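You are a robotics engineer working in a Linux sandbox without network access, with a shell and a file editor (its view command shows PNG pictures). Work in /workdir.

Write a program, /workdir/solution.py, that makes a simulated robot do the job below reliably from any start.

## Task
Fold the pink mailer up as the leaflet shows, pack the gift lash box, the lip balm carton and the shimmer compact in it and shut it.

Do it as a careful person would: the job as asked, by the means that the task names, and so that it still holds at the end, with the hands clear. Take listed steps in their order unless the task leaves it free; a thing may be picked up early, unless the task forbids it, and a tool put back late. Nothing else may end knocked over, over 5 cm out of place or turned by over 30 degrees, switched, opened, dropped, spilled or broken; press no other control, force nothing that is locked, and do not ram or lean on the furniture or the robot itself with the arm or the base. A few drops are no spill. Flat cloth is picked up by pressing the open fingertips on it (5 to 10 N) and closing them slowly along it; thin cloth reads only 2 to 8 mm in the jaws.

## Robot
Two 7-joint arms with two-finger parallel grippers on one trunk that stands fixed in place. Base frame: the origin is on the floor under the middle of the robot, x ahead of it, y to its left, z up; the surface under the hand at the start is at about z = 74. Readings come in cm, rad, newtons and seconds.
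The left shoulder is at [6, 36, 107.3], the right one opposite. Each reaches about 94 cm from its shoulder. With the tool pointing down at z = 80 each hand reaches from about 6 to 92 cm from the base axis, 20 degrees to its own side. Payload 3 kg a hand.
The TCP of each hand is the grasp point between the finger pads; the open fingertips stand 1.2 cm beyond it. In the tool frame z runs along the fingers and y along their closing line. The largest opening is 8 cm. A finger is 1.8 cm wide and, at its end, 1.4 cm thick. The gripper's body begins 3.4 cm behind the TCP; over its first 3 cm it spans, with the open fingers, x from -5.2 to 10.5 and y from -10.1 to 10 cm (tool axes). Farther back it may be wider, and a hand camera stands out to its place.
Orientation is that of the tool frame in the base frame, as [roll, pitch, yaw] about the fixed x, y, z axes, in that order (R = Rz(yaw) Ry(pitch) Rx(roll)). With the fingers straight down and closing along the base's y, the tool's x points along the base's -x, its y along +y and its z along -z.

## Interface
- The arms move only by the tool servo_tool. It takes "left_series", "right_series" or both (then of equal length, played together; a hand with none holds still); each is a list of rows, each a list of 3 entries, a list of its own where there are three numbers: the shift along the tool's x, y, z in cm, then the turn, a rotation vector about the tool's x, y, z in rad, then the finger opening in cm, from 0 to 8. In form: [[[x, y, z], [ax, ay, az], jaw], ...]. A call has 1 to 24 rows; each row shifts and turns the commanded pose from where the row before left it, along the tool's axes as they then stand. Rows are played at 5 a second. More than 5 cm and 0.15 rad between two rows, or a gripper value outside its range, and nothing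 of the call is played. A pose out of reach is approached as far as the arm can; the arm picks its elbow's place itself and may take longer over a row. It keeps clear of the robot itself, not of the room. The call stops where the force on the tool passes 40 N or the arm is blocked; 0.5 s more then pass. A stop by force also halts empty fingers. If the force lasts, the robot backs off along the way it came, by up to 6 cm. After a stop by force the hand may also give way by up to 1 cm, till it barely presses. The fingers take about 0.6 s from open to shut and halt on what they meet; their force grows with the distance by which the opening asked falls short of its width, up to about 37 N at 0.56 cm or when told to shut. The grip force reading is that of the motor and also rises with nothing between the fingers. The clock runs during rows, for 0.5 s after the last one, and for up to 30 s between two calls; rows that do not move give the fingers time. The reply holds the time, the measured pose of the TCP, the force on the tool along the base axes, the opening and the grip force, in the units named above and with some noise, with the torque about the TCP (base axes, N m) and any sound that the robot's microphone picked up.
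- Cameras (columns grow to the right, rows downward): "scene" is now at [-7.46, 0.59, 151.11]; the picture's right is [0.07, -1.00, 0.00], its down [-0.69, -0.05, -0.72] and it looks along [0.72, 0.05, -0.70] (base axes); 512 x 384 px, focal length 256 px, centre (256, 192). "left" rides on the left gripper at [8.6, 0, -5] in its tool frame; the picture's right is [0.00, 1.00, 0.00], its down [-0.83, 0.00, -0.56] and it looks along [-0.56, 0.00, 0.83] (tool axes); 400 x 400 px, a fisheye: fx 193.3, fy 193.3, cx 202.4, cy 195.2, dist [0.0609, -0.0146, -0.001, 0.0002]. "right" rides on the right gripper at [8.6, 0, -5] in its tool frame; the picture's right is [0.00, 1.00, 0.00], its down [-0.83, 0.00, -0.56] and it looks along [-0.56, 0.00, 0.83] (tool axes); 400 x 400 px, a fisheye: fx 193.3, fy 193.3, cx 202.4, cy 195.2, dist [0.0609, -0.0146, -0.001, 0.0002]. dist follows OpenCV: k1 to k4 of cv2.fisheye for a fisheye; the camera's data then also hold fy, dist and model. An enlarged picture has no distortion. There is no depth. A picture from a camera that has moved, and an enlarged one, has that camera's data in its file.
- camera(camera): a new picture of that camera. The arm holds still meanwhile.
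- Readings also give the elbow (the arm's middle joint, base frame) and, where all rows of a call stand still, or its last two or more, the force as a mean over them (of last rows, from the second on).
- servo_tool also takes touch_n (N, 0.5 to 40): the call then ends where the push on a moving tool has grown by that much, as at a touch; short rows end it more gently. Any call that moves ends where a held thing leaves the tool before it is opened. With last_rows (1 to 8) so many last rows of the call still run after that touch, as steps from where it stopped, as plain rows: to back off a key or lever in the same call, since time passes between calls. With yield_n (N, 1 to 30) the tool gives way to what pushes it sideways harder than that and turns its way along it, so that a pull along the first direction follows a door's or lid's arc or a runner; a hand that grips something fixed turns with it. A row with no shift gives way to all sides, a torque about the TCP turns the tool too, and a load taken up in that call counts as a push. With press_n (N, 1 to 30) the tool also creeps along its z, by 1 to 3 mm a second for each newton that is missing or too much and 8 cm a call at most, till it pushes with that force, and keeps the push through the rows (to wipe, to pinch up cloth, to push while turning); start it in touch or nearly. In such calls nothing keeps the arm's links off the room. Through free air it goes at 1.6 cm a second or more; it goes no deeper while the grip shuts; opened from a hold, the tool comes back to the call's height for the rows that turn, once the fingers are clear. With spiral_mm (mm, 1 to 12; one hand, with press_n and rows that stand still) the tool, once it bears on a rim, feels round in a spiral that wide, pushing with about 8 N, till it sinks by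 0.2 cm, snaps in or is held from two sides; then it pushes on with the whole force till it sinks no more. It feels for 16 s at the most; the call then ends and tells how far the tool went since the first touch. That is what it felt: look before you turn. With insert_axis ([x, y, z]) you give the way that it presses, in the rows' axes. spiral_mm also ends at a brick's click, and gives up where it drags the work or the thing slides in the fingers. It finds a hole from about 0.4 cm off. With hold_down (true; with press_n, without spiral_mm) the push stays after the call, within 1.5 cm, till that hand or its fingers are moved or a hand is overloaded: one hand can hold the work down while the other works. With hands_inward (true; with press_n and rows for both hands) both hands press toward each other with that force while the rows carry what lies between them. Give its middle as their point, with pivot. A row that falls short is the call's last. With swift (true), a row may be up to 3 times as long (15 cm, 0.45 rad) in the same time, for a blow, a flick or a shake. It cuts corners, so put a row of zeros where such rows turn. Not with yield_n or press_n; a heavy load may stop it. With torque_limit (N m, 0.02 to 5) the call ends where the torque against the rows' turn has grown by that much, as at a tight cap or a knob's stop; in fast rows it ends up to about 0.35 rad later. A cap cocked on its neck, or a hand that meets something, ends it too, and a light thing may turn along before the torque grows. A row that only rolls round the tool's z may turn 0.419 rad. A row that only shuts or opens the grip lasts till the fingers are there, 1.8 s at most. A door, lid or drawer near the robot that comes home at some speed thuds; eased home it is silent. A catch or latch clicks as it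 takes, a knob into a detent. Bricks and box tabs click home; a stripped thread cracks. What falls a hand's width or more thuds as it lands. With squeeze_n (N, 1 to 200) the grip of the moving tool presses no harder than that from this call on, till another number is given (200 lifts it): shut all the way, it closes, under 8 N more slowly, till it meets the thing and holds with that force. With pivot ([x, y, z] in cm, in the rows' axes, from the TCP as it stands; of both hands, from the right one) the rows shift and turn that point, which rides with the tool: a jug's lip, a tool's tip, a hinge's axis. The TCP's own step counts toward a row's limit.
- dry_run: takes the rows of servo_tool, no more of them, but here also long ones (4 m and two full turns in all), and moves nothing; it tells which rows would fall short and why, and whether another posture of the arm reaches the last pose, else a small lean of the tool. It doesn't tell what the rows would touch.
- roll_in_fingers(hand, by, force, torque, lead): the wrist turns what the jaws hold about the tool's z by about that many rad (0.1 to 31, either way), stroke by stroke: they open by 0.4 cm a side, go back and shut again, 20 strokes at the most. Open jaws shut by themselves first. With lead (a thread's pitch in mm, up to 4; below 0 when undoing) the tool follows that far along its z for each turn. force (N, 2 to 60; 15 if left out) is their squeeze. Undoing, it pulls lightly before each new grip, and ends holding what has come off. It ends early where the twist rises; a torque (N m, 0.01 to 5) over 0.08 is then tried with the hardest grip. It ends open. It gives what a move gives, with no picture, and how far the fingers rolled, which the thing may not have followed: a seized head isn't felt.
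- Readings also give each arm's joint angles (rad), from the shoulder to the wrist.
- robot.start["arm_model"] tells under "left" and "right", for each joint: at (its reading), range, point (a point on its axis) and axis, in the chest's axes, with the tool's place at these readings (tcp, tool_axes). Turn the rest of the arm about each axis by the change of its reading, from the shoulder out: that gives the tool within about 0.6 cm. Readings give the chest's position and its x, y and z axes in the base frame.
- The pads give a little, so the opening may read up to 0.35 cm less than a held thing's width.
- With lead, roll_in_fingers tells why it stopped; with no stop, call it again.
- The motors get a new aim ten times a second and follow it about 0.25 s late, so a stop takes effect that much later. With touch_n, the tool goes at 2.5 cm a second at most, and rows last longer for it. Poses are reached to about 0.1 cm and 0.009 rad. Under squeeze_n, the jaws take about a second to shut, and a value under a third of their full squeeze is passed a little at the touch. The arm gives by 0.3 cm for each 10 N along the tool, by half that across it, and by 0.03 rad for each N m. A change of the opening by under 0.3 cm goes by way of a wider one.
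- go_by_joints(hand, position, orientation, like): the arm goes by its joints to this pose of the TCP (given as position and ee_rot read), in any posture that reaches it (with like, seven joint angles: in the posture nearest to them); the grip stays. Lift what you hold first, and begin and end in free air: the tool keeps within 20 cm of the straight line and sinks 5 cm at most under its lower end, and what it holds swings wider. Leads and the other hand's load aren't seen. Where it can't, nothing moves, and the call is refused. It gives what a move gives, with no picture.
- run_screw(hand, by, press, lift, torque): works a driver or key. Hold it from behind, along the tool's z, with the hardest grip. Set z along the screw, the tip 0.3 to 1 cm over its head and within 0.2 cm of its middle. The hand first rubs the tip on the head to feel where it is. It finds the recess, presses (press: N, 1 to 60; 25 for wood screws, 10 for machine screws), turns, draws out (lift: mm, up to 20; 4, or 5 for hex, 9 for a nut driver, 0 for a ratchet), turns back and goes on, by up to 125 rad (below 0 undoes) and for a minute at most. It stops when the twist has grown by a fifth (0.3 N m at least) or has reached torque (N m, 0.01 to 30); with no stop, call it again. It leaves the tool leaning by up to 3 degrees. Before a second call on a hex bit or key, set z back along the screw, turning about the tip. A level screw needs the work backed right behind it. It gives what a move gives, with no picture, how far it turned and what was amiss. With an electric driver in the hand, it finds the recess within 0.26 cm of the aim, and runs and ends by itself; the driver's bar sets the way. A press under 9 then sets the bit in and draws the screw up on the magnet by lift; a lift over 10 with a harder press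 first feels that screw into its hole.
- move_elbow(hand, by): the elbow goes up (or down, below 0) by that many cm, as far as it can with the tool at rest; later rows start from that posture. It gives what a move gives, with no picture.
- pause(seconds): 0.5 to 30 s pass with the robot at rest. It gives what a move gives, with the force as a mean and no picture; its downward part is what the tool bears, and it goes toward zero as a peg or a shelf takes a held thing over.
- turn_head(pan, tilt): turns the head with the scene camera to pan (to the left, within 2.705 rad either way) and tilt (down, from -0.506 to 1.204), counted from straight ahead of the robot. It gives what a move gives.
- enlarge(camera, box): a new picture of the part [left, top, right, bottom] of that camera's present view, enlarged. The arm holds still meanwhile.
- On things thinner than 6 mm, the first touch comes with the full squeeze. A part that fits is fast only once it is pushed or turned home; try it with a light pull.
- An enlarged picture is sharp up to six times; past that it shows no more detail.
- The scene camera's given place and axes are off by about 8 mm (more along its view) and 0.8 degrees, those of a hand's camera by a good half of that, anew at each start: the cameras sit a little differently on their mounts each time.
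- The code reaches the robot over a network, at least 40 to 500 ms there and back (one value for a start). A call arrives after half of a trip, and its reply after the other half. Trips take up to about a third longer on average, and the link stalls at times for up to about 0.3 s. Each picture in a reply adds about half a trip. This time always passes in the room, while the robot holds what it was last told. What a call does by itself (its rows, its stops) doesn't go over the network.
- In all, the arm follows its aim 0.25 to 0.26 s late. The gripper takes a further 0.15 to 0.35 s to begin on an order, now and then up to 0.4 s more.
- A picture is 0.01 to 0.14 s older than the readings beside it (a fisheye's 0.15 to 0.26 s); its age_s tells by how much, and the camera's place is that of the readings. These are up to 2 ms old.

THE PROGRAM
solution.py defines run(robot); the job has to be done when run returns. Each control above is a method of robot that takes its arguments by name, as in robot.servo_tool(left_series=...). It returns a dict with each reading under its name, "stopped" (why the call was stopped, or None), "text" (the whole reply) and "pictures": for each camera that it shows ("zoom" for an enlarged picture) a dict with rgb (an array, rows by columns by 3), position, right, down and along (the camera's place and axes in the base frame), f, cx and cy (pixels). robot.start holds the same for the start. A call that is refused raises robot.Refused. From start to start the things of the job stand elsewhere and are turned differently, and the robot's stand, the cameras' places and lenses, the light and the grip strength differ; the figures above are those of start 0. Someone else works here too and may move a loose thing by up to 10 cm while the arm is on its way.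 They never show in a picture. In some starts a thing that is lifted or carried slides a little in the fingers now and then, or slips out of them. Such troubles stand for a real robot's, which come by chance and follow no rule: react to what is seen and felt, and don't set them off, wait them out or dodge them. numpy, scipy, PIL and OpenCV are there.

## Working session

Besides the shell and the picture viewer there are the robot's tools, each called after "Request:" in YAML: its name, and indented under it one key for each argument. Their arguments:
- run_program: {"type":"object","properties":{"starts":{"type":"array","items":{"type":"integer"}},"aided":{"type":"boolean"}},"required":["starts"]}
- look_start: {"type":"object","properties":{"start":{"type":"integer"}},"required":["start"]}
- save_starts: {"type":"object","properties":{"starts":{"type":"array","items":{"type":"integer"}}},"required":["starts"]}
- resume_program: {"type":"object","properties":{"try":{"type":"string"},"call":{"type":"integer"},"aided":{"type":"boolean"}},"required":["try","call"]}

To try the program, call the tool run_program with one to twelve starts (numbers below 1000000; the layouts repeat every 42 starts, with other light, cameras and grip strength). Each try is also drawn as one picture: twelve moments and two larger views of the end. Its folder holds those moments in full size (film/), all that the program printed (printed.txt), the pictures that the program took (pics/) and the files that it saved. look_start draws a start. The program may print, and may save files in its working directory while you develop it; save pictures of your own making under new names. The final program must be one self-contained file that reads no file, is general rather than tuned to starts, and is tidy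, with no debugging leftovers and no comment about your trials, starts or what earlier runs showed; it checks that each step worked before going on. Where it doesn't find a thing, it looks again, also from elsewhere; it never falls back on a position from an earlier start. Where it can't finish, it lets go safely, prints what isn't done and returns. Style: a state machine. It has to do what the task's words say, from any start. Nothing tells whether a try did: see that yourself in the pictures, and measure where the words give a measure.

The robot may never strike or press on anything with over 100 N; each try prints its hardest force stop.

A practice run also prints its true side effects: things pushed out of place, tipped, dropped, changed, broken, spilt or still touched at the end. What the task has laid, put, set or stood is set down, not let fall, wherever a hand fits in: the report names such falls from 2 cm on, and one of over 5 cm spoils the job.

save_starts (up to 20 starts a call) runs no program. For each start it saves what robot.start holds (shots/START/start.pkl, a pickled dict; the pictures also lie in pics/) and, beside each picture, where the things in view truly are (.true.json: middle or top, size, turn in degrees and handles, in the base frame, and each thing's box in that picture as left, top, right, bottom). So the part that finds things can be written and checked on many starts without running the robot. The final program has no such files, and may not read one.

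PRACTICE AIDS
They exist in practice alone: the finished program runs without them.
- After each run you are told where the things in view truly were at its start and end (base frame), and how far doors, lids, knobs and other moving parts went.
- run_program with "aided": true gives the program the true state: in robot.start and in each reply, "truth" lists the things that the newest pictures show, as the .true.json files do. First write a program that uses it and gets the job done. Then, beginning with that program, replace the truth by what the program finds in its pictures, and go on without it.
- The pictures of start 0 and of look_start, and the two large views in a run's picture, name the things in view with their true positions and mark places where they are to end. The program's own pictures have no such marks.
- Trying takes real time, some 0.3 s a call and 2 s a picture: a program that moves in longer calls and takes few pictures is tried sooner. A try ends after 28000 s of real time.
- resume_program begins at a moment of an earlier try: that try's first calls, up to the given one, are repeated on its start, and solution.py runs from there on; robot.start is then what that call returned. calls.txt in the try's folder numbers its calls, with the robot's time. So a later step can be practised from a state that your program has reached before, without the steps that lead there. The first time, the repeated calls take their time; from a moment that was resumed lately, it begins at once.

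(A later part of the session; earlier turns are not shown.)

```bash
cd /workdir; cat -n src/g_job.py | sed -n 330,600p; cat -n src/h_run.py
```

```text
   330	        self.present(-side, -6 * side, work, (52, 22))
   331	        self.withdraw(side, 50 if side < 0 else 0)
   332	        self.look_at_ears(side)
   333	        frame, wall, out = self.frame, self.fold('back'), self.frame.along(4 * side, 0, 0)
   334	        if self.fold(f'{hand} front ear') < 80:
   335	            path = [on_front_ear(frame, side, angle)
   336	                    for angle in np.linspace(np.clip(self.fold(f'{hand} front ear') - 25, -14, 50), 158, 17)]
   337	            arms.go(side, path[0].shifted(out + 5 * UP), path[0].shifted(out), *path)
   338	            arms.wait(2)
   339	            arms.go(side, *[on_front_ear(frame, side, angle) for angle in range(144, 73, -14)],
   340	                    on_front_ear(frame, side, 72).shifted(2 * out))
   341	        if self.fold(f'{hand} back ear') < 35:
   342	            path = [behind_back_ear(frame, side, wall, angle) for angle in (-60, *range(-48, 73, 10))]
   343	            arms.go(side, path[5].shifted(1.6 * out), path[0].shifted(1.6 * out), *path)
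   344	            arms.wait(1)
   345	            path = [behind_back_ear(frame, side, wall, angle) for angle in (55, 38)]
   346	            arms.go(side, *path, path[-1].shifted(1.5 * out))
   347	        if self.fold(f'{hand} back ear') < 80:
   348	            beside = Pose.by_tip(frame.point(23 * side, 0, 9), leaning(frame, -90), 8)
   349	            path = [on_back_ear(frame, side, wall, angle) for angle in np.linspace(25, 150, 14)]
   350	            arms.go(side, beside, path[0].shifted(out + 2 * UP), path[0].shifted(out), *path)
   351	            arms.wait(4)
   352	            path = [on_back_ear(frame, side, wall, angle) for angle in range(137, 71, -13)]
   353	            arms.go(side, *path, path[-1].shifted(out + 2 * UP), beside)
   354	        self.withdraw(side)
   355	        require(self.look_at_ears(side) > 75, f'the {hand} ears do not stay in')
   356	
   357	    def fold_side(self, side):
   358	        work = side_work(self.frame, side) + (ear_work(self.frame, side) if side > 0 else lid_work(self.frame))
   359	        self.present(-side, -6 * side, work, (52, 22) if side > 0 else (52, 15))
   360	        outer, ridge, inner = map(self.fold, side_parts(side))
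   361	        if outer < 20 and self.look_at_ears(side) < 73:
   362	            self.fold_ears(side)
   363	        self.unsure = [angles('front', 40, 90), side_shapes(side)]
   364	        if outer < 20:
   365	            self.raise_flap(side)
   366	            self.roll_in(side, 40, 22)
   367	        else:
   368	            self.press_front(16)
   369	            self.roll_in(side, outer, ridge + inner)
   370	        self.latch(side)
   371	        self.stand_front(HELD)
   372	        self.withdraw(side)
   373	        self.look(side_shapes(side))
   374	        outer, ridge, inner = map(self.fold, side_parts(side))
   375	        require(outer > 80 and ridge + inner > 155, f'the {HAND[side]} side did not latch')
   376	        self.latched.add(side)
   377	        self.expect(side_shapes(side)[0] | {f'{HAND[side]} {end} ear': 90 for end in ('front', 'back')})
   378	
   379	    def raise_flap(self, side):
   380	        """The holding hand lifts the mailer, the other one gets under the side's flap and breaks its creases."""
   381	        arms, frame = self.arms, self.frame
   382	        arms.move({side: [under_flap(frame, side, 26.5, 8), under_flap(frame, side, 26.5, 1.6)],
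   383	                   -side: [self.grasp, self.grasp.raised(6)]})
   384	        arms.go(side, under_flap(frame, side, 21.8, 1.6), step=1.2)
   385	        arms.go(-side, self.grasp.raised(0.5), self.grasp, step=0.8)
   386	        require(arms.width(-side) > 0.1, 'the mailer slipped from the fingers')
   387	        self.press_front(16)
   388	        folds = [(outer, 8) for outer in np.linspace(14, 90, 13)] + [(90, top) for top in np.linspace(20, 62, 5)]
   389	        path = [on_flap(frame, side, *fold) for fold in folds + [(85, 40), (65, 30), (40, 25)]]
   390	        arms.go(side, *path, path[-1].shifted(frame.along(3 * side, 0, 2)))
   391	
   392	    def roll_in(self, side, outer, top):
   393	        """From these folds, stands the outer wall upright and turns the inner wall over the ears."""
   394	        frame = self.frame
   395	        if top < 60:
   396	            path = [astride(frame, side, angle, top + 2, 3.2, ramp(angle, (40, 90), (36, 30)))
   397	                    for angle in np.linspace(outer, 90, 7)]
   398	            path = [path[0].shifted(frame.along(3 * side, 0, 0)), *path,
   399	                    *[astride(frame, side, 90, angle, 3.2, 28) for angle in np.linspace(top + 13, 86, 8)],
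   400	                    *[astride(frame, side, 90, angle, 3.2, 26, gap) for angle, gap in ((88, 0.9), (90, 0.5), (92, 0.25))]]
   401	        else:
   402	            path = [on_outer(frame, side, angle) for angle in np.linspace(outer - 14, 90, 10)]
   403	            path = [path[0].backed(8), *path, *[astride(frame, side, 90, angle, 3.2, 26, 0) for angle in (70, 80, 90)]]
   404	        self.arms.go(side, *path, *[astride(frame, side, 90, angle, 3.2, 26, 0) for angle in (94, 96, 98)],
   405	                     *[astride(frame, side, 90, angle, ramp(angle, (100, 145), (3.2, 4.4)),
   406	                               ramp(angle, (100, 145), (25, 4)), 0.05) for angle in np.linspace(103, 145, 11)])
   407	
   408	    def latch(self, side):
   409	        """Squeezes a side's two walls together and presses the ridge with the palm till the tabs click home."""
   410	        arms, frame, clicks = self.arms, self.frame.moved(0.05 * side, 0), self.arms.clicks
   411	        arms.go(side, *[round_ridge(frame, side, width, 2.55) for width in (3.2, 2.8, 2.4, 2.0, 1.6, 1.25)],
   412	                *[round_ridge(self.frame, side, 0.5, 2.55)] * 8)
   413	        frame = self.frame
   414	        for _ in range(2):
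   415	            push = arms.force(side) @ frame.along(1, 0, 0)
   416	            if abs(push) > 3:
   417	                frame = frame.moved(np.clip(push / 22, -0.4, 0.4), 0)
   418	                arms.go(side, round_ridge(frame, side, 0.5, 2.55))
   419	        outward = turn(UP, bearing(side, frame.point(10 * side, 0, 0)))[:, 0]
   420	
   421	        def at(z, jaw, inward=0.0):
   422	            return round_ridge(frame, side, 0.9, z, jaw).shifted(
   423	                frame.along(-side * inward, 0, 0) - 0.25 * max(0, 2.2 - z) * outward)
   424	
   425	        def press(force, jaw, rows, inward=0.0, squeeze=200):
   426	            arms.go(side, *[at(2.15 - force / stiffness, jaw, inward + 0.012 * row) for row in range(rows)],
   427	                    step=0.25, squeeze_n=squeeze)
   428	            return arms.clicks > clicks
   429	
   430	        arms.go(side, *[at(z, 1.1) for z in (2.5, 2.45, 2.4, 2.3, 1.3)], step=0.3)
   431	        stiffness = np.clip(arms.force(side)[2] / max(0.5, arms.pose(side).tip()[2] - TABLE - 1.3), 16, 32)
   432	        for squeeze in (13, 15, 11, 17):
   433	            if press(26, 1.1, 9):
   434	                break
   435	            arms.go(side, at(2.4, 1.1), step=0.5)
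   436	            arms.go(side, *[at(2.4, 0)] * 8, squeeze_n=7)
   437	            if press(31, 0, 11, squeeze=squeeze) or press(31, 1.1, 8, 0.13):
   438	                break
   439	            arms.go(side, at(2.45, 1.1), step=0.5)
   440	            arms.go(side, *[at(2.45, 0.5)] * 6, *[at(z, 1.1) for z in (2.44, 2.4, 2.3)])
   441	        press(27, 1.4, 6, 0.1)
   442	        arms.go(side, at(2.4, 1.4), at(2.8, 3), at(10, 3), step=1.2)
   443	
   444	    def pack(self, gift):
   445	        self.unsure = []
   446	        self.let_go()
   447	        self.arms.go(-1, lookout(self.frame, -1), step=4.5)
   448	        self.step_aside(1)
   449	        self.look()
   450	        if not gift.lies_in(self.frame, self.eyes.zoom(self.frame.origin, 20)):
   451	            self.seek(gift)
   452	            self.pick_up(gift)
   453	            self.put_in(gift)
   454	        self.unpacked.remove(gift)
   455	        self.table.gifts.pop(gift, None)
   456	
   457	    def seek(self, gift):
   458	        """Looks for a gift with the head's camera, and failing that with the right hand's."""
   459	        if any(self.table.find_gifts(view(), [gift]) for view in (self.eyes.over_gifts, self.eyes.over_table)):
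   460	            return
   461	        for x, y in ((45, -30), (64, -30), (64, -8), (45, -8)):
   462	            station = Pose(vec(x, y, 104), FINGERS_DOWN, 8)
   463	            self.arms.go(1, station, station, step=4.5)
   464	            if self.table.find_gifts(self.eyes.view('right'), [gift]):
   465	                return
   466	        raise Trouble(f'the {gift.name} is not seen')
   467	
   468	    def pick_up(self, gift):
   469	        arms, frame = self.arms, self.table.gifts[gift]
   470	        arms.go(1, round_gift(gift, frame, 14), step=4.5)
   471	        for height in (6, 6, 14, 6, 6):
   472	            arms.go(1, round_gift(gift, frame, height), round_gift(gift, frame, height))
   473	            seen = gift.find(self.eyes.view('right'), frame.origin[:2], (16, 16))
   474	            near = seen and height < 10 and np.linalg.norm(seen.origin - frame.origin) < 1.2
   475	            frame = self.table.gifts[gift] = seen or frame
   476	            if near:
   477	                break
   478	        else:
   479	            raise Trouble(f'the {gift.name} is not seen from above')
   480	        arms.go(1, round_gift(gift, frame, 2.6))
   481	        arms.go(1, round_gift(gift, frame, 0.6), step=0.4, touch_n=8)
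   482	        arms.feel(1, round_gift(gift, frame, -0.25))
   483	        arms.go(1, arms.aims[1].raised(0.4 if arms.aims[1].position[2] > round_gift(gift, frame, -0.15).position[2] else 0.1))
   484	        arms.grip(1, 0, squeeze_n=20)
   485	        self.check_hold(gift)
   486	
   487	    def check_hold(self, gift):
   488	        require(gift.width - 1.2 < self.arms.width(1) < gift.width + 0.8, f'the {gift.name} is not in the fingers')
   489	
   490	    def put_in(self, gift):
   491	        """Carries the gift low over the table, then over the side wall and down as far as the hand fits."""
   492	        arms = self.arms
   493	        arms.go(1, arms.aims[1].raised(3), over_slot(self.frame, 26, 4))
   494	        self.check_hold(gift)
   495	        self.look()
   496	        frame = self.frame
   497	        arms.go(1, *[over_slot(frame, x, z) for x, z in ((24, 4), (22, 9), (gift.slot, 9), (gift.slot, 4.5))])
   498	        self.check_hold(gift)
   499	        arms.feel(1, over_slot(frame, gift.slot, 2.2), 0.3)
   500	        arms.grip(1, arms.width(1) + 0.7)
   501	        arms.go(1, over_slot(frame, gift.slot, 11).opened(arms.aims[1].jaw), over_slot(frame, 0, 12).opened(8))
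   502	        inside = gift.lies_in(frame, self.eyes.view('right'))
   503	        arms.go(1, over_slot(frame, 26, 12).opened(8))
   504	        require(inside, f'the {gift.name} is not in the mailer')
   505	
   506	    def lid_lean(self):
   507	        return self.fold('back') + self.fold('lid') - 90
   508	
   509	    def fold_tuck(self):
   510	        arms, self.unsure = self.arms, [angles('tuck', 0, 70)]
   511	        self.withdraw(1)
   512	        self.look(*self.unsure)
   513	        if self.fold('tuck') < 30:
   514	            self.present(-1, -6, lid_work(self.frame), (52, 15))
   515	            self.press_front(12)
   516	            frame, lid, start = self.frame, self.lid_lean(), self.fold('tuck')
   517	            arms.go(1, round_tuck(frame, lid, start, 5, 18), round_tuck(frame, lid, start, 5))
   518	            arms.grip(1, 0, squeeze_n=200)
   519	            if arms.width(1) > 0.1:
   520	                arms.go(1, *[round_tuck(frame, lid, angle, 0) for angle in np.linspace(start, 92, 14)])
   521	                arms.wait(1)
   522	                arms.go(1, *[round_tuck(frame, lid, angle, 0) for angle in np.linspace(92, 48, 5)])
   523	            arms.grip(1, 3)
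   524	            arms.go(1, round_tuck(frame, lid, 48, 3, 19))
   525	            self.withdraw(1)
   526	            self.look(*self.unsure)
   527	            require(self.fold('tuck') > 30, 'the tuck flap is not folded')
   528	
   529	    def fold_wing(self, side):
   530	        arms, name = self.arms, f'{HAND[side]} wing'
   531	        self.unsure = [angles(name, 0, 120, 4)]
   532	        if self.holder == side:
   533	            self.withdraw(-side)
   534	        self.present(-side, -6 if side > 0 else 5, lid_work(self.frame), (52, 15))
   535	        self.press_front(12)
   536	        for hold in (0.5, 4, 12):
   537	            frame, lid = self.frame, self.lid_lean()
   538	            path = [on_wing(frame, side, lid, angle) for angle in (-30, *range(-10, 81, 10))]
   539	            arms.go(side, path[0].shifted(frame.along(7 * side, 0, 0)), *path,
   540	                    *[round_wing(frame, side, lid, 9.95, 3.4, jaw) for jaw in (1, 2, 3, 4.4, 4.4, 4.4)])
   541	            arms.go(side, round_wing(frame, side, lid, 6.2, 3.4, 4.4), step=0.6)
   542	            arms.go(side, *[round_wing(frame, side, lid, 6.2, *jaws) for jaws in ((3, 3.7), (2.5, 3), (2, 2.3), (1.4, 1.6))],
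   543	                    round_wing(frame, side, lid, 6.2, 0.8, 1).opened(0), squeeze_n=200)
   544	            arms.wait(hold)
   545	            arms.go(side, *[round_wing(frame, side, lid, 6.2, *jaws) for jaws in ((1.5, 2), (2.4, 3.2), (3.4, 4.4), (3.4, 4.4))],
   546	                    round_wing(frame, side, lid, 10.5, 3.4, 4.4), step=1.2)
   547	            arms.go(side, round_wing(frame, side, lid, 19, 3.4, 4.4))
   548	            self.withdraw(side)
   549	            self.look(*self.unsure)
   550	            if self.fold(name) > 90:
   551	                return
   552	        require(self.fold(name) > 86, f'the {name} does not stay in')
   553	
   554	    def shut(self):
   555	        arms = self.arms
   556	        self.let_go()
   557	        self.look()
   558	        frame, self.unsure = self.frame, [lid_shapes()]
   559	        arms.go(1, on_ridge(frame, 5, 19))
   560	        arms.rest_on(1, on_ridge(frame, 0), 17)
   561	        stages = [(-4, 30, 0, 0), (-4, 50, 0, 0), (-1, 65, 0, 0), (3, 80, 0, 0), (8, 95, 0, 0), (14, 105, 3, 0),
   562	                  (22, 110, 8, 0.1), (30, 112, 13, 0.2), (38, 113, 18, 0.3), (46, 113, 23, 0.3), (53, 113, 28, 0.3),
   563	                  (59, 113, 32, 0.3), (64, 113, 35, 0.3), (68, 112, 35, 0.3), (71, 110, 35, 0.3)]
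   564	        path = [on_tuck(frame, *stage) for stage in stages]
   565	        arms.go(-1, path[0].shifted(frame.along(-22, 0, 3)), path[0].raised(3), path[0])
   566	        arms.go(-1, *path, step=1)
   567	        arms.go(-1, *[on_lid(frame, 71 + 5 * part, 35 * (1 - part), 4 + 2.5 * part) for part in np.linspace(0.2, 1, 6)])
   568	        arms.go(-1, on_lid(frame, 92, 0, 6.5), step=0.5)
   569	        arms.go(-1, *[on_lid(frame, 92, 12, jaw) for jaw in (6.5, 6.1, 5.7, 5.35, 5, 4.65, 4.3)])
   570	        arms.wait(10)
   571	        arms.go(-1, on_lid(frame, 92, 12, 4.3).opened(6).raised(0.6), on_lid(frame, 92, 0, 6).raised(10), step=1)
   572	        arms.go(1, on_ridge(frame, 1), on_ridge(frame, 5, 19))
   573	        for side in HAND:
   574	            self.withdraw(side)
   575	        arms.wait(3)
   576	        self.look(*self.unsure)
   577	        require(self.lid_lean() > 86 and self.fold('tuck') > 75, 'the lid does not stay shut')
   578	
   579	    def recover(self):
   580	        """Lets go, and finds the mailer and the folds that were being made afresh."""
   581	        self.free_hands()
   582	        if self.table:
   583	            view = self.eyes.over_table()
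   584	            self.mailer = max((follow_mailer(guess, [view], self.unsure, [])
   585	                               for guess in (self.mailer, search_mailer(view, self.mailer.folds))),
   586	                              key=lambda guess: agreement(guess, [view]))
   587	            for side in HAND:
   588	                self.withdraw(side)
   589	            self.look(*self.unsure)
     1	
     2	
     3	# ---------------------------------------------------------------- the state machine
     4	
     5	TRIES = 4
     6	
     7	
     8	class State(enum.Enum):
     9	    SURVEY = 'find the mailer'
    10	    FRONT_WALL = 'fold up the front wall'
    11	    BACK_WALL = 'fold up the back wall'
    12	    LEFT_EARS = 'fold in the left ears'
    13	    RIGHT_EARS = 'fold in the right ears'
    14	    RIGHT_SIDE = 'roll in the right side'
    15	    LEFT_SIDE = 'roll in the left side'
    16	    LASH_BOX = 'pack the gift lash box'
    17	    BALM = 'pack the lip balm carton'
    18	    COMPACT = 'pack the shimmer compact'
    19	    TUCK = 'fold the tuck flap'
    20	    RIGHT_WING = 'fold the right wing'
    21	    LEFT_WING = 'fold the left wing'
    22	    LID = 'shut the lid'
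    23	    RECOVER = 'let go and look again'
    24	    FINISH = 'take the hands away'
    25	    END = 'end'
    26	
    27	
    28	def run(robot):
    29	    job = Job(robot)
    30	    machine = {  # state: (its action, the action's arguments, the state that follows if it works)
    31	        State.SURVEY: (job.survey, (), State.FRONT_WALL),
    32	        State.FRONT_WALL: (job.fold_front, (), State.BACK_WALL),
    33	        State.BACK_WALL: (job.fold_back, (), State.LEFT_EARS),
    34	        State.LEFT_EARS: (job.fold_ears, (-1,), State.RIGHT_EARS),
    35	        State.RIGHT_EARS: (job.fold_ears, (1,), State.RIGHT_SIDE),
    36	        State.RIGHT_SIDE: (job.fold_side, (1,), State.LEFT_SIDE),
    37	        State.LEFT_SIDE: (job.fold_side, (-1,), State.LASH_BOX),
    38	        State.LASH_BOX: (job.pack, (GIFTS[0],), State.BALM),
    39	        State.BALM: (job.pack, (GIFTS[1],), State.COMPACT),
    40	        State.COMPACT: (job.pack, (GIFTS[2],), State.TUCK),
    41	        State.TUCK: (job.fold_tuck, (), State.RIGHT_WING),
    42	        State.RIGHT_WING: (job.fold_wing, (1,), State.LEFT_WING),
    43	        State.LEFT_WING: (job.fold_wing, (-1,), State.LID),
    44	        State.LID: (job.shut, (), State.FINISH),
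    45	        State.RECOVER: (job.recover, (), None),
    46	        State.FINISH: (job.free_hands, (), State.END),
    47	    }
    48	    to_do = [state for state in machine if state not in (State.RECOVER, State.FINISH)]
    49	    state, failures = State.SURVEY, 0
    50	    while state is not State.END:
    51	        action, arguments, following = machine[state]
    52	        try:
    53	            action(*arguments)
    54	        except (Trouble, robot.Refused) as trouble:
    55	            print(f'Could not {state.value}: {trouble}.')
    56	            failures += 1
    57	            state = State.RECOVER if failures < TRIES and to_do else State.FINISH if failures < TRIES + 2 else State.END
    58	        else:
    59	            if state in to_do:
    60	                to_do.remove(state)
    61	                failures = 0
    62	            state = following or to_do[0]
    63	    print('Not done: ' + ', '.join(state.value for state in to_do) + '.' if to_do else 'The mailer is packed and shut.')
```

```bash
cd /workdir; cat -n src/d_arms.py; cat -n src/c_table.py
```

```text
     1	
     2	# ---------------------------------------------------------------- the arms
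     3	
     4	class Pose:
     5	    """A hand's grasp point, tool axes and opening."""
     6	
     7	    BODY = np.array([(0, y, -6.8, 3.6) for y in (-7.5, -3.7, 0, 3.7, 7.5)] + [(0, 0, z, 5.3) for z in (-14, -21, -28)]
     8	                    + [(-2.6, 0, -7, 2.8), (5.5, 0, -5.2, 2), (8.8, 0, -5, 2.2)])
     9	
    10	    def __init__(self, position, axes, jaw):
    11	        self.position, self.axes, self.jaw = np.asarray(position, float), axes, float(jaw)
    12	
    13	    @classmethod
    14	    def by_tip(cls, point, axes, jaw=0.0, x=0.0, y=0.0):
    15	        """The pose that has the point (x, y) of the fingertips' plane at this place."""
    16	        return cls(point - axes @ vec(x, y, 1.2), axes, jaw)
    17	
    18	    @classmethod
    19	    def from_parts(cls, parts, jaw):
    20	        return cls(parts[:3], turn_by(parts[3:6]) @ turn(UP, parts[6]) @ FINGERS_DOWN, jaw)
    21	
    22	    def parts(self, side):
    23	        """Place, lean and heading; the heading is counted so that the last joint stays in its range."""
    24	        axis = np.cross(self.axes[:, 2], UP)
    25	        lean = unit(axis) * np.degrees(np.arctan2(np.linalg.norm(axis), -self.axes[2, 2]))
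    26	        level = turn_by(-lean) @ self.axes @ FINGERS_DOWN
    27	        middle = bearing(side, self.wrist()) + side * ramp(np.linalg.norm(lean), (40, 55), (30, 0))
    28	        return np.r_[self.position, lean, middle + wrap(np.degrees(np.arctan2(level[1, 0], level[0, 0])) - middle)]
    29	
    30	    def tip(self, x=0.0, y=0.0):
    31	        return self.position + self.axes @ vec(x, y, 1.2)
    32	
    33	    def wrist(self):
    34	        return self.position - 20.7 * self.axes[:, 2]
    35	
    36	    def stretch(self, side):
    37	        return np.linalg.norm(self.wrist() - SHOULDER[side])
    38	
    39	    def shifted(self, offset):
    40	        return Pose(self.position + offset, self.axes, self.jaw)
    41	
    42	    def raised(self, height):
    43	        return self.shifted(height * UP)
    44	
    45	    def backed(self, distance):
    46	        return self.shifted(-distance * self.axes[:, 2])
    47	
    48	    def opened(self, jaw):
    49	        return Pose(self.position, self.axes, jaw)
    50	
    51	    def turned(self, point, axis, angle):
    52	        rotation = turn(axis, angle)
    53	        return Pose(point + rotation @ (self.position - point), rotation @ self.axes, self.jaw)
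    54	
    55	    def carried(self, start, end):
    56	        """The pose that is to the second frame what this one is to the first."""
    57	        return Pose(end.to_base(start.to_local(self.position)), end.axes @ start.axes.T @ self.axes, self.jaw)
    58	
    59	    def balls(self):
    60	        """The hand's shape, as centres and radii."""
    61	        fingers = [(0, way * (self.jaw / 2 + out), z, radius)
    62	                   for way in (-1, 1) for out, z, radius in ((0.7, 0.2, 1.1), (1.3, -2, 1.6))]
    63	        balls = np.vstack([self.BODY, fingers])
    64	        return np.c_[balls[:, :3] @ self.axes.T + self.position, balls[:, 3]]
    65	
    66	
    67	class Arms:
    68	    """Both arms, moved through poses; keeps the newest readings and the pose that each hand was last sent to."""
    69	
    70	    def __init__(self, robot):
    71	        self.robot, self.readings, self.clicks = robot, robot.start, 0
    72	        self.aims = {side: self.pose(side).opened(min(8, self.width(side))) for side in HAND}
    73	
    74	    def call(self, control, **arguments):
    75	        reply = getattr(self.robot, control)(**arguments)
    76	        if 'left_position' in reply:
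    77	            self.readings = reply
    78	        self.clicks += sum(line.count('click') for line in reply['text'].splitlines() if line.startswith('heard'))
    79	        return reply
    80	
    81	    def read(self, side, name):
    82	        return np.array(self.readings[f'{HAND[side]}_{name}'], float)
    83	
    84	    def pose(self, side):
    85	        return Pose(self.read(side, 'position'), Rotation.from_euler('xyz', self.read(side, 'ee_rot')).as_matrix(),
    86	                    self.width(side))
    87	
    88	    def width(self, side):
    89	        return float(self.read(side, 'width'))
    90	
    91	    def force(self, side):
    92	        return self.read(side, 'contact_force')
    93	
    94	    def balls(self):
    95	        """The shape of both hands and forearms."""
    96	        forearms = [np.linspace([*self.pose(side).backed(28).position, 7], [*self.read(side, 'elbow'), 8], 6)
    97	                    for side in HAND]
    98	        return np.vstack(forearms + [self.pose(side).balls() for side in HAND])
    99	
   100	    def wait(self, seconds):
   101	        self.call('pause', seconds=seconds)
   102	
   103	    def go(self, side, *poses, **options):
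   104	        self.move({side: poses}, **options)
   105	
   106	    def grip(self, side, jaw, **options):
   107	        self.go(side, self.aims[side].opened(jaw), **options)
   108	
   109	    def move(self, paths, step=3.0, **options):
   110	        """Takes the hands through their poses, in time with each other."""
   111	        series, last = {side: [] for side in paths}, self.aims
   112	        for poses in zip(*paths.values()):
   113	            goals = dict(zip(paths, poses))
   114	            ends = {side: (last[side].parts(side), goals[side].parts(side)) for side in paths}
   115	            size = max(max(np.linalg.norm(end[:3] - start[:3]) / step, np.linalg.norm(end[3:] - start[3:]) / 6.3)
   116	                       for start, end in ends.values())
   117	            for side, (start, end) in ends.items():
   118	                series[side] += [Pose.from_parts(parts, goals[side].jaw)
   119	                                 for parts in np.linspace(start, end, max(1, int(np.ceil(size - 1e-6))) + 1)[1:]]
   120	            last = goals
   121	        while any(series.values()):
   122	            done = self.play({side: poses[:24] for side, poses in series.items()}, options)
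   123	            series = {side: poses[done:] for side, poses in series.items()}
   124	        for side in paths:
   125	            pose = self.pose(side)
   126	            miss = np.linalg.norm(pose.position - last[side].position)
   127	            if miss > 0.35 and np.linalg.norm(self.force(side)) < 2.8:
   128	                self.aims[side] = pose.opened(last[side].jaw)
   129	            if miss > 2.5:
   130	                raise Trouble(f'the {HAND[side]} hand fell {miss:.0f} cm short')
   131	
   132	    def play(self, series, options):
   133	        """Sends one call's rows; gives the number of them that ran."""
   134	        rows = {f'{HAND[side]}_series': [
   135	            [((end.position - start.position) @ start.axes).tolist(),
   136	             Rotation.from_matrix(start.axes.T @ end.axes).as_rotvec().tolist(), end.jaw]
   137	            for start, end in zip([self.aims[side], *poses], poses)] for side, poses in series.items()}
   138	        stopped = self.call('servo_tool', **rows, **options)['stopped']
   139	        wanted = self.aims | {side: poses[-1] for side, poses in series.items()}
   140	        self.aims = {side: self.pose(side).opened(aim.jaw) if stopped else aim for side, aim in wanted.items()}
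   141	        if not stopped:
   142	            return 24
   143	        if 'left the tool' not in stopped:
   144	            raise Stopped(stopped)
   145	        for side in HAND.keys() - series.keys():
   146	            self.go(side, wanted[side])
   147	        row = re.search(r'row (\d+)', stopped)
   148	        return min(max(1, int(row[1]) - 1), 24) if row else 24
   149	
   150	    def feel(self, side, pose, step=0.15):
   151	        """Goes slowly to the pose, or only as far as the first touch."""
   152	        with contextlib.suppress(Stopped):
   153	            self.go(side, pose, step=step, touch_n=5)
   154	
   155	    def bear(self, side, push):
   156	        """Adjusts a hand that rests on something till it presses straight down this hard."""
   157	        outward = turn(UP, bearing(side, self.aims[side].position))[:, 0]
   158	        for _ in range(5):
   159	            excess = self.force(side) - push * UP
   160	            if abs(excess[2]) < 3 and np.hypot(*excess[:2]) < 4:
   161	                return
   162	            change = np.clip(excess / (40, 40, 22), -0.6, 0.5)
   163	            self.go(side, self.aims[side].shifted(change + 0.3 * change[2] * outward), step=0.25)
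   164	        if self.force(side)[2] < push / 2:
   165	            raise Trouble(f'the {HAND[side]} hand finds nothing to press on')
   166	
   167	    def rest_on(self, side, pose, push):
   168	        """Lowers the fingertips onto the card at this pose and presses."""
   169	        self.go(side, pose.raised(0.8))
   170	        self.go(side, pose.raised(-0.3), step=0.25)
   171	        self.bear(side, push)
   172	
   173	    def set_elbow(self, side, swing=0):
   174	        """Gives an upright hand's arm its plain posture, or one with the elbow swung outward."""
   175	        aim = self.aims[side]
   176	        facing = side * np.radians(bearing(side, aim.position))
   177	        like = (vec(facing, 0.1, 0, 2.4, 0, 0.65, facing - side * np.radians(aim.parts(side)[6]))
   178	                + swing / 50 * vec(1.3, -0.95, -1.35, 0.25, -1.05, 0.4, 0.72))
   179	        if abs(self.read(side, 'joint angles') - like)[[0, 2, 4]].max() > 0.27:
   180	            self.call('go_by_joints', hand=HAND[side], position=aim.position.tolist(), like=like.tolist(),
   181	                      orientation=Rotation.from_matrix(aim.axes).as_euler('xyz').tolist())
     1	
     2	# ---------------------------------------------------------------- the gifts and the table
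     3	
     4	BOARD = 0.6
     5	TALL = 27.0
     6	
     7	
     8	class Gift:
     9	    """One of the things to pack: its colour, its outline (x across the jaws) and its place in the mailer."""
    10	
    11	    HEIGHT = 1.6
    12	
    13	    def __init__(self, name, colour, width, length, slot):
    14	        self.name, self.colour, self.width, self.slot, self.round = name, colour, width, slot, length is None
    15	        outline = ([(width / 2 * cos(a), width / 2 * sin(a)) for a in range(0, 360, 15)] if self.round
    16	                   else rectangle(-width / 2, width / 2, -length / 2, length / 2))
    17	        self.corners = np.array([(x, y, z) for x, y in outline for z in (0, self.HEIGHT)])
    18	        self.area = cv2.contourArea(np.float32(outline))
    19	
    20	    def mask(self, view):
    21	        low, high, vivid = self.colour
    22	        hue, saturation, value = cv2.split(cv2.cvtColor(cv2.GaussianBlur(view.rgb, (0, 0), 0.8), cv2.COLOR_RGB2HSV))
    23	        return np.float32((hue > low) & (hue < high) & (saturation > vivid) & (value > 28))
    24	
    25	    def find(self, view, centre, half, base=TABLE + BOARD):
    26	        """The frame of the gift, which lies about at this height; None if it is not seen."""
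    27	        step = 0.1 if max(half) < 20 else 0.25
    28	        mask, places = view.from_above(self.mask(view), centre, half, base + self.HEIGHT, step)
    29	        mask = cv2.morphologyEx(np.uint8(mask > 0.5), cv2.MORPH_OPEN, np.ones((round(0.2 / step) | 1,) * 2))
    30	        mask = cv2.morphologyEx(mask, cv2.MORPH_CLOSE, np.ones((round(1.5 / step) | 1,) * 2))
    31	        eye, found = view.pose()[0], []
    32	        for contour in cv2.findContours(mask, cv2.RETR_EXTERNAL, cv2.CHAIN_APPROX_SIMPLE)[0]:
    33	            hull = cv2.convexHull(contour)
    34	            if 0.45 < cv2.contourArea(hull) * step ** 2 / self.area < 2.6:
    35	                line = cv2.polylines(np.zeros_like(mask), [hull], True, 1)
    36	                rim = places[line > 0, :2][::max(1, int(line.sum()) // 120)]
    37	                found += [self.fit(rim, eye, base, yaw) for yaw in ((0,) if self.round else (0, 45, 90, 135))]
    38	        frame, miss = min(found, key=lambda fit: fit[1], default=(None, np.inf))
    39	        return frame if miss < 0.45 else None
    40	
    41	    def fit(self, rim, eye, base, yaw):
    42	        def misses(values):
    43	            corners = Frame(*values).to_base(self.corners) + (base - TABLE) * UP
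    44	            shadow = eye + (corners - eye) * (base + self.HEIGHT - eye[2]) / (corners[:, 2:] - eye[2])
    45	            hull = shadow[cv2.convexHull(np.float32(shadow[:, :2]), returnPoints=False)[:, 0], :2]
    46	            normals = unit((np.roll(hull, -1, axis=0) - hull)[:, ::-1] * (1, -1))
    47	            return ((rim[:, None] - hull) * normals).sum(2).max(1) + 0.04
    48	
    49	        result = least_squares(misses, [*rim.mean(0), yaw], loss='soft_l1', f_scale=0.1, x_scale=(1, 1, 15),
    50	                               max_nfev=25)
    51	        return Frame(*result.x), np.abs(result.fun).mean()
    52	
    53	    def lies_in(self, frame, view):
    54	        """Whether the view shows the gift inside the mailer."""
    55	        mask, places = view.from_above(self.mask(view), frame.origin[:2], (12, 12), TABLE + CARD + self.HEIGHT, 0.2)
    56	        inside = (abs(frame.to_local(places)[..., :2]) < (9.5, 6.5)).all(-1)
    57	        return mask[inside].sum() * 0.2 ** 2 > 0.25 * self.area
    58	
    59	
    60	GIFTS = [Gift('gift lash box', (245, 305, 0.3), 4.5, 8.5, -5.1),
    61	         Gift('lip balm carton', (150, 200, 0.3), 4.5, 6.0, 5.1),
    62	         Gift('shimmer compact', (24, 60, 0.42), 5.0, None, 0.0)]
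    63	
    64	
    65	class Table:
    66	    """The table's front edge and what stands on it: the gifts, the low board under them and the tall leaflet."""
    67	
    68	    def __init__(self, view, gift_view, mailer):
    69	        rgb, places = view.from_above(view.rgb, (64, 8), (44, 54), TABLE, 0.5)
    70	        red, green, blue = cv2.split(cv2.GaussianBlur(rgb, (0, 0), 1.0))
    71	        local = mailer.frame.to_local(places.reshape(-1, 3))
    72	        blank = np.any([panel.covers(local, 0.8) for panel in PANELS.values()], axis=0).reshape(red.shape)
    73	        tint = np.hypot(red - green, green - blue) / (green + 10)
    74	        level = np.median(green[(tint < 0.04) & ~blank])
    75	        bare = (tint < 0.055) & (green > 0.55 * level)
    76	        top = (bare | blank)[:, abs(places[0, :, 1] - 15) < 40].mean(1) > 0.6
    77	        self.edge = places[np.convolve(top, np.ones(8), 'valid').argmax(), 0, 0]
    78	        self.gifts = {}
    79	        self.find_gifts(gift_view, GIFTS)
    80	        taken = np.uint8(~bare & ~blank & (places[..., 0] > self.edge + 1.5))
    81	        points = places[cv2.morphologyEx(taken, cv2.MORPH_OPEN, np.ones((3, 3))) > 0][::3]
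    82	        points = points[view.shows(view.project(points)) & ~view.behind_arms(points)]
    83	        low = (points[:, 1] < -30) | (points[:, 0] < 68)
    84	        for frame in self.gifts.values():
    85	            low |= np.linalg.norm(points - frame.origin, axis=1) < 12
    86	        self.low, self.tall = points[low], points[~low]
    87	
    88	    def find_gifts(self, view, gifts):
    89	        """Notes where the view shows these gifts; gives those that it does show."""
    90	        depth = (98 - self.edge) / 2
    91	        found = {gift: gift.find(view, (self.edge + depth, -5), (depth, 56)) for gift in gifts}
    92	        self.gifts.update({gift: frame for gift, frame in found.items() if frame})
    93	        return [gift for gift in gifts if found[gift]]
    94	
    95	    def obstacles(self):
    96	        """For each height, the places that are taken up to it."""
    97	        spots = [frame.to_base(np.linspace(first, second, 5)) for gift, frame in self.gifts.items()
    98	                 for first, second in itertools.combinations(gift.corners[::6 if gift.round else 2], 2)]
    99	        return {BOARD: self.low, BOARD + Gift.HEIGHT: np.vstack(spots or [self.low[:0]]), TALL: self.tall}
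```

```bash
cd /workdir; cat -n src/e_poses.py; cat -n src/f_plan.py
```

```text
     1	
     2	# ---------------------------------------------------------------- where the hands go
     3	
     4	HELD = 88
     5	RIDGE = 6.56
     6	
     7	
     8	def leaning(frame, camera, right=0.0, back=0.0):
     9	    """Tool axes with the camera's side turned this way in the frame and the wrist leaning right and back."""
    10	    return turn_by(frame.along(-back, right, 0)) @ turn(UP, frame.yaw + camera + 180) @ FINGERS_DOWN
    11	
    12	
    13	def from_side(frame, side, lean, forward=0.0):
    14	    """Tool axes with the fingers pointing in from one side, the camera on top and the wrist swung forward."""
    15	    return turn(UP, -side * forward) @ leaning(frame, 90 + 90 * side, right=side * lean)
    16	
    17	
    18	def against(point, normal, axes, jaw=0.0, finger=None):
    19	    """Fingertips pushing along the normal on the card through this point; only one, if a direction names it."""
    20	    local = normal @ axes
    21	    corner = vec(0.87 * np.clip(8 * local[0], -1, 1), (1.4 if finger is None else 0.7) * np.clip(3 * local[1], -1, 1), 0)
    22	    across = 0 if finger is None else np.sign(axes[:, 1] @ finger) * (jaw / 2 + 0.7)
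    23	    return Pose.by_tip(point - normal * (CARD / 2 + local @ corner), axes, jaw, y=across)
    24	
    25	
    26	def aside(side):
    27	    return Pose(vec(38, -51 * side, 103), FINGERS_DOWN, 8)
    28	
    29	
    30	def lookout(frame, side):
    31	    """Beside the mailer and clear of it, with the hand's camera on it."""
    32	    square = Frame(frame.x, frame.y, -90)
    33	    return Pose.by_tip(square.point(25 * side, -5, 16), leaning(square, 30 * side - 90), 8)
    34	
    35	
    36	def on_floor(frame, side, x):
    37	    """This hand holding the floor down, its wrist leaning toward the lid and toward its own side."""
    38	    swing = -side * np.clip(60 + side * wrap(frame.yaw + 90), 0, 40)
    39	    return Pose.by_tip(frame.point(x, 3 - abs(swing) / 50, CARD + 0.5), leaning(frame.moved(0, 0, swing), 90, back=35), 8)
    40	
    41	
    42	def at_edge(frame, x, finger, out, up, roll=0.0, swing=0.0, pry=0.0):
    43	    """Open jaws at the front wall's edge, one finger's corner this far out from the crease and up from the table."""
    44	    axes = turn(frame.along(1, 0, 0), pry) @ turn(UP, swing) @ leaning(frame, -90, right=-roll)
    45	    return Pose.by_tip(frame.point(x + 2.4 * finger, -6.4 - out, up), axes, 2, -0.87, -2.4 * finger)
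    46	
    47	
    48	def round_front(frame, side, x, angle, jaw=0.0):
    49	    """Jaws round the front wall, which stands at this angle."""
    50	    return Pose.by_tip(frame.point(x, -6.4 - 3.6 * cos(angle), CARD / 2 + 3.6 * sin(angle)),
    51	                       leaning(frame, 90 - 90 * side, back=angle - 90), jaw)
    52	
    53	
    54	def under_wing(frame, x, z, lean):
    55	    return Pose.by_tip(frame.point(-x, 20.2, z), from_side(frame, -1, lean))
    56	
    57	
    58	def behind_wing(frame, angle, radius=13.8):
    59	    """The left fingers swinging the lid, and with it the back wall, by the left wing."""
    60	    thickness = 0.87 * abs(cos(angle)) + 1.4 * abs(sin(angle)) + CARD / 2
    61	    tip = frame.point(-11.5, 6.4 + radius * cos(angle) + thickness * sin(angle),
    62	                      CARD / 2 + radius * sin(angle) - thickness * cos(angle))
    63	    return Pose.by_tip(tip, from_side(frame, -1, ramp(angle, (90, 140), (86, 76)),
    64	                                      -18 * sin(angle) * ramp(angle, (35, 70), (0, 1))))
    65	
    66	
    67	def amid_floor(frame):
    68	    return Pose.by_tip(frame.point(1, -0.5, 1.2), leaning(frame, -90), 8)
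    69	
    70	
    71	def on_right_flap(frame):
    72	    return Pose.by_tip(frame.point(20.5, 0, CARD + 0.12), leaning(frame, 0, right=8), 8)
    73	
    74	
    75	def on_back(frame, angle):
    76	    """The right fingertips pressing the back wall over toward the floor."""
    77	    return against(frame.point(3, 6.4 + 5.7 * cos(angle), CARD / 2 + 5.7 * sin(angle)),
    78	                   frame.along(0, -sin(angle), cos(angle)), leaning(frame, 90), 8)
    79	
    80	
    81	def on_ear(frame, side, end, wall, angle, axes, height, radius, **jaws):
    82	    """Pushing the ear of the front wall (end -1) or the back wall (end +1) inward."""
    83	    up, inward = frame.along(0, end * cos(wall), sin(wall)), frame.along(0, -end * sin(wall), cos(wall))
    84	    outward = frame.along(side, 0, 0)
    85	    point = frame.point(10 * side, 6.4 * end, CARD / 2) + height * up
    86	    return against(point + radius * (outward * cos(angle) + inward * sin(angle)),
    87	                   inward * cos(angle) - outward * sin(angle), axes, **jaws)
    88	
    89	
    90	def on_front_ear(frame, side, angle):
    91	    return on_ear(frame, side, -1, HELD, angle, from_side(frame, side, 70), 4.4, ramp(angle, (30, 130), (4.2, 3.3)),
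    92	                  jaw=8, finger=frame.along(0, 1, 0))
    93	
    94	
    95	def behind_back_ear(frame, side, wall, angle):
    96	    """Level fingers that pass under the wing and bring the back ear forward."""
    97	    behind = min(angle, 0)
    98	    return on_ear(frame, side, 1, wall, max(angle, 0), from_side(frame, side, 75), 4.4, 4.6).shifted(
    99	        5.9 * frame.along(side * (cos(behind) - 1), -sin(behind), 0))
   100	
   101	
   102	def on_back_ear(frame, side, wall, angle):
   103	    axes = leaning(frame, -90, right=side * ramp(angle, (90, 140), (12, 20)), back=-28)
   104	    return on_ear(frame, side, 1, wall, angle, axes, ramp(angle, (90, 130), (4.0, 4.6)),
   105	                  ramp(angle, (30, 110), (4.4, 3.5)), jaw=8, finger=frame.along(-side, 0, 0))
   106	
   107	
   108	def inner_wall_point(outer, top, radius):
   109	    """Out from the side's crease and up, a point of the inner wall; top is the fold of both creases at the ridge."""
   110	    way = vec(cos(outer + top), sin(outer + top))
   111	    return (vec(0, CARD / 2) + 6.3 * vec(cos(outer), sin(outer)) + 0.68 * vec(cos(outer + top / 2), sin(outer + top / 2))
   112	            + radius * way + CARD / 2 * vec(way[1], -way[0]))
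   113	
   114	
   115	def under_flap(frame, side, x, z):
   116	    return Pose.by_tip(frame.point(side * x, -3.5, z), from_side(frame, side, 55))
   117	
   118	
   119	def on_flap(frame, side, outer, top):
   120	    out, up = inner_wall_point(outer, top, 4.0)
   121	    normal = frame.along(-side * sin(outer + top), 0, cos(outer + top))
   122	    return against(frame.point(side * (10.33 + out), -3.5, up) + CARD / 2 * normal, normal,
   123	                   from_side(frame, side, ramp(outer, (12, 35, 70), (55, 72, 78)), ramp(outer, (30, 80), (0, 15))))
   124	
   125	
   126	def astride(frame, side, outer, top, radius, lean, gap=None):
   127	    """One finger on the inner wall; with a gap, the other one stands that far outside the upright outer wall."""
   128	    out, up = (inner_wall_point(outer, top, radius)
   129	               + vec(sin(outer + top), -cos(outer + top)) * 1.4 * max(0, sin(outer + top + lean)))
   130	    jaw = 5.6 if gap is None else (CARD / 2 + gap - out) / cos(lean)
   131	    return Pose.by_tip(frame.point(side * (10.33 + out), -1, up), leaning(frame, -90, right=side * lean), jaw,
   132	                       y=side * jaw / 2)
   133	
   134	
   135	def on_outer(frame, side, outer):
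   136	    """Wide jaws over a side that is half rolled in, the outer finger bringing the outer wall upright."""
   137	    return Pose.by_tip(frame.point(side * (10.5 + 4.6 * cos(outer)), -1, CARD / 2 + 4.6 * sin(outer)),
   138	                       leaning(frame, -90, right=side * 26), 8, y=-side * 4)
   139	
   140	
   141	def round_ridge(frame, side, width, z, jaw=None):
   142	    """Upright jaws round both walls of a side, centred for walls this wide."""
   143	    return Pose.by_tip(frame.point(side * (10.47 - max(width, 0.96) / 2), -1, z), leaning(frame, -90),
   144	                       width if jaw is None else jaw)
   145	
   146	
   147	def round_gift(gift, frame, z):
   148	    """The right hand's open jaws round a gift, its wrist leaning toward the robot if the gift lies far away."""
   149	    facing, jaw = bearing(1, frame.origin), gift.width + 2.4
   150	    heading = facing if gift.round else facing + wrap(frame.yaw + 90 - facing, 180)
   151	    upright = Pose.by_tip(frame.point(0, 0, BOARD), turn(UP, heading) @ FINGERS_DOWN, jaw)
   152	    pose = upright.turned(upright.tip(), turn(UP, facing)[:, 1], -ramp(upright.stretch(1), (76, 84), (0, 18)))
   153	    return pose.raised(z + max((jaw / 2 + 1.4) * abs(pose.axes[2, 1]) - 0.3, 0))
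   154	
   155	
   156	def over_slot(frame, x, z):
   157	    return Pose.by_tip(frame.point(x, 0, z), leaning(frame, -90, right=-2.4 * x if abs(x) < 9 else 0))
   158	
   159	
   160	def lid_point(frame, x, lid, radius):
   161	    """A point of the lid, which leans this far forward from upright."""
   162	    return frame.point(x, 6.89 - radius * sin(lid), 6.42 + radius * cos(lid))
   163	
   164	
   165	def round_tuck(frame, lid, angle, jaw, x=5.8):
   166	    fold = turn(frame.along(1, 0, 0), lid + angle)
   167	    return Pose.by_tip(lid_point(frame, 0, lid, 12.46) + fold @ frame.along(x, 0, 3.2), fold @ from_side(frame, 1, 70), jaw)
   168	
   169	
   170	def on_wing(frame, side, lid, angle):
   171	    return against(lid_point(frame, 9.22 * side, lid, 6) + 3.4 * frame.along(side * cos(angle), -sin(angle), 0),
   172	                   frame.along(-side * sin(angle), -cos(angle), 0), from_side(frame, side, 88))
   173	
   174	
   175	def round_wing(frame, side, lid, x, ahead, jaw):
   176	    """Level jaws round the lid and its wing, the front finger this far ahead of the lid."""
   177	    return Pose.by_tip(lid_point(frame, side * x, lid, 6) + frame.along(0, jaw / 2 - ahead, 0),
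   178	                       from_side(frame, side, 88), jaw)
   179	
   180	
   181	def on_ridge(frame, z, x=10.05):
   182	    """The right fingers lying on the right side's ridge."""
   183	    return Pose.by_tip(frame.point(x, -0.5, RIDGE + z), from_side(frame, 1, 80), 7, x=-0.87)
   184	
   185	
   186	def on_tuck(frame, lid, tuck, lean, slack):
   187	    """The left hand's front finger drawing the lid down by its tuck flap."""
   188	    slope = lid + tuck
   189	    tip = (lid_point(frame, 3.5, lid, 12.46) + 2.9 * frame.along(0, -sin(slope), cos(slope)) + frame.along(0, slack, 0)
   190	           + (CARD / 2 + 1.4 * max(0, cos(slope - lean))) * frame.along(0, cos(slope), sin(slope)))
   191	    return Pose.by_tip(tip, leaning(frame, 180, back=-lean), 4, y=-2)
   192	
   193	
   194	def on_lid(frame, lid, lean, jaw):
   195	    """The left hand's back finger on top of the lid."""
   196	    tip = lid_point(frame, 3.5, lid, 9.2) + CARD / 2 * frame.along(0, cos(lid), sin(lid))
   197	    return Pose.by_tip(tip, leaning(frame, 180, back=-lean), jaw, y=jaw / 2)
     1	
     2	# ---------------------------------------------------------------- finding room on the table
     3	
     4	STRETCH = 75.5
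     5	
     6	
     7	class Footprint:
     8	    """The room that the mailer and the hands at work on it take up, wherever on the table it is put."""
     9	
    10	    CELL, HALF = 0.5, 80
    11	
    12	    def __init__(self, frame, outlines, poses, table):
    13	        self.obstacles, self.gaps = table.obstacles(), {}
    14	        self.wrists = [(side, frame.to_local(pose.wrist())) for side, pose in poses]
    15	        balls = np.vstack([pose.balls() for _, pose in poses])
    16	        for height in self.obstacles:
    17	            taken, top = np.zeros([round(2 * self.HALF / self.CELL)] * 2, np.uint8), TABLE + height + 0.3
    18	            for outline in outlines:
    19	                if outline[:, 2].min() < top:
    20	                    cv2.fillConvexPoly(taken, self.cells(frame.to_local(outline)), 1)
    21	            for ball in balls[balls[:, 2] - balls[:, 3] < top]:
    22	                radius = np.sqrt(ball[3] ** 2 - max(ball[2] - top, 0) ** 2)
    23	                cv2.circle(taken, self.cells(frame.to_local(ball[:3])).tolist(), round(radius / self.CELL), 1, -1)
    24	            self.gaps[height] = self.CELL * (cv2.distanceTransform(1 - taken, cv2.DIST_L2, 3)
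    25	                                             - cv2.distanceTransform(taken, cv2.DIST_L2, 3))
    26	
    27	    def cells(self, points):
    28	        return np.int32(np.clip(points[..., :2] + self.HALF, 0, 2 * self.HALF - 1) / self.CELL + 0.5)
    29	
    30	    def clearance(self, frame):
    31	        cells = {height: self.cells(frame.to_local(points)) for height, points in self.obstacles.items()}
    32	        return min(self.gaps[height][at[:, 1], at[:, 0]].min(initial=50) for height, at in cells.items())
    33	
    34	    def stretch(self, frame):
    35	        return max(np.linalg.norm(frame.to_base(wrist) - SHOULDER[side]) for side, wrist in self.wrists)
    36	
    37	    def strain(self, frame):
    38	        """Zero where the work has room and is within reach, and the larger the less that is so."""
    39	        return max(2.5 - self.clearance(frame), 0) ** 2 + max(self.stretch(frame) - STRETCH, 0) ** 2
    40	
    41	
    42	def choose_place(mailer, poses, wish, table):
    43	    """Where the mailer should stand, square to the robot and near the wished place, for work with these poses."""
    44	    footprint = Footprint(mailer.frame, mailer.outlines(), poses, table)
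    45	
    46	    def cost(frame):
    47	        return (2 * footprint.strain(frame) + 5 * max(table.edge + 9 - frame.x, 0) ** 2
    48	                + 0.1 * (frame.x - wish[0]) ** 2 + 0.02 * (frame.y - wish[1]) ** 2 + 0.06 * wrap(frame.yaw + 90) ** 2)
    49	
    50	    best = min((Frame(x, y, yaw) for x in range(40, 62) for y in range(8, 44) for yaw in (-98, -90, -82)), key=cost)
    51	    return mailer.frame if cost(mailer.frame) < cost(best) + 1.2 else best
    52	
    53	
    54	def plan_route(mailer, side, grasp, goal, table):
    55	    """Frames through which one hand drags the mailer to its goal, round whatever stands on the table."""
    56	    start = mailer.frame
    57	    footprint = Footprint(start, mailer.outlines(), [(side, grasp)], table)
    58	
    59	    def route(via, spacing):
    60	        return [first.toward(second, part) for first, second in ((start, via), (via, goal))
    61	                for part in np.linspace(0, 1, int(first.gap(second, 20) / spacing) + 2)[1:]]
    62	
    63	    def cost(via):
    64	        frames = route(via, 4.0)
    65	        return 0.05 * (start.gap(via) + via.gap(goal)) + np.max(
    66	            [footprint.strain(frame) + max(table.edge + 7.5 - frame.x, 0) ** 2 for frame in frames]) + sum(
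    67	            max(1 - footprint.clearance(frame), 0) for frame in frames)
    68	
    69	    middle = start.toward(goal, 0.5)
    70	    vias = [Frame(middle.x + x, middle.y + y, start.toward(goal, part).yaw)
    71	            for x in range(-12, 13, 4) for y in range(-12, 13, 4) for part in (0, 0.5, 1)]
    72	    return route(min(vias, key=cost), 2.0)
    73	
    74	
    75	def choose_x(frame, work, wish, table):
    76	    """Where along the front wall a hand has most room for some work; work(x) gives the poses."""
    77	    return min((-6, -4.4, -2, 0, 2, 3, 4.4, 6),
    78	               key=lambda x: Footprint(frame, [], work(x), table).strain(frame) + 0.02 * (x - wish) ** 2)
    79	
    80	
    81	def front_wall_work(frame, side, x):
    82	    return [(side, at_edge(frame, x, 1, 7, 0)), (side, at_edge(frame, x, -1, 6, 0.6, 6, -5, 16)),
    83	            (side, at_edge(frame, x, -1, 0, 4.85)), (-side, on_floor(frame, -side, -0.4 * x))]
    84	
    85	
    86	def back_wall_work(frame):
    87	    return [(-1, under_wing(frame, 18, 1.2, 45)), (-1, under_wing(frame, 13, 1.2, 45)), (-1, behind_wing(frame, 32)),
    88	            (-1, behind_wing(frame, 150)), (1, round_front(frame, 1, 3, 58)), (1, amid_floor(frame)),
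    89	            (1, on_right_flap(frame)), (1, on_back(frame, 158))]
    90	
    91	
    92	def ear_work(frame, side):
    93	    return [(-side, round_front(frame, -side, -6 * side, HELD))] + [(side, pose) for pose in (
    94	        [on_front_ear(frame, side, angle).shifted(frame.along(side * out, 0, 0))
    95	         for angle, out in ((-14, 4), (-14, 0), (72, 8), (158, 0))]
    96	        + [behind_back_ear(frame, side, 90, angle).shifted(frame.along(side * out, 0, 0))
    97	           for angle, out in ((-60, 6), (-60, 0), (38, 6), (72, 0))] + [on_back_ear(frame, side, 90, 149)])]
    98	
    99	
   100	def side_work(frame, side):
   101	    return [(-side, round_front(frame, -side, -6 * side, HELD)), (side, under_flap(frame, side, 26.5, 1.6)),
   102	            (side, under_flap(frame, side, 21.8, 1.6)), (side, round_ridge(frame, side, 1, 2))] + [
   103	        (side, on_flap(frame, side, angle, 8)) for angle in (14, 25, 40)]
   104	
   105	
   106	def lid_work(frame):
   107	    return [(1, over_slot(frame, -5, 2.2)), (1, round_front(frame, 1, 5, HELD)), (1, on_ridge(frame, -0.5)),
   108	            (1, round_wing(frame, 1, 0, 19, 3, 4)), (-1, on_tuck(frame, -4, 30, 0, 0))]
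```

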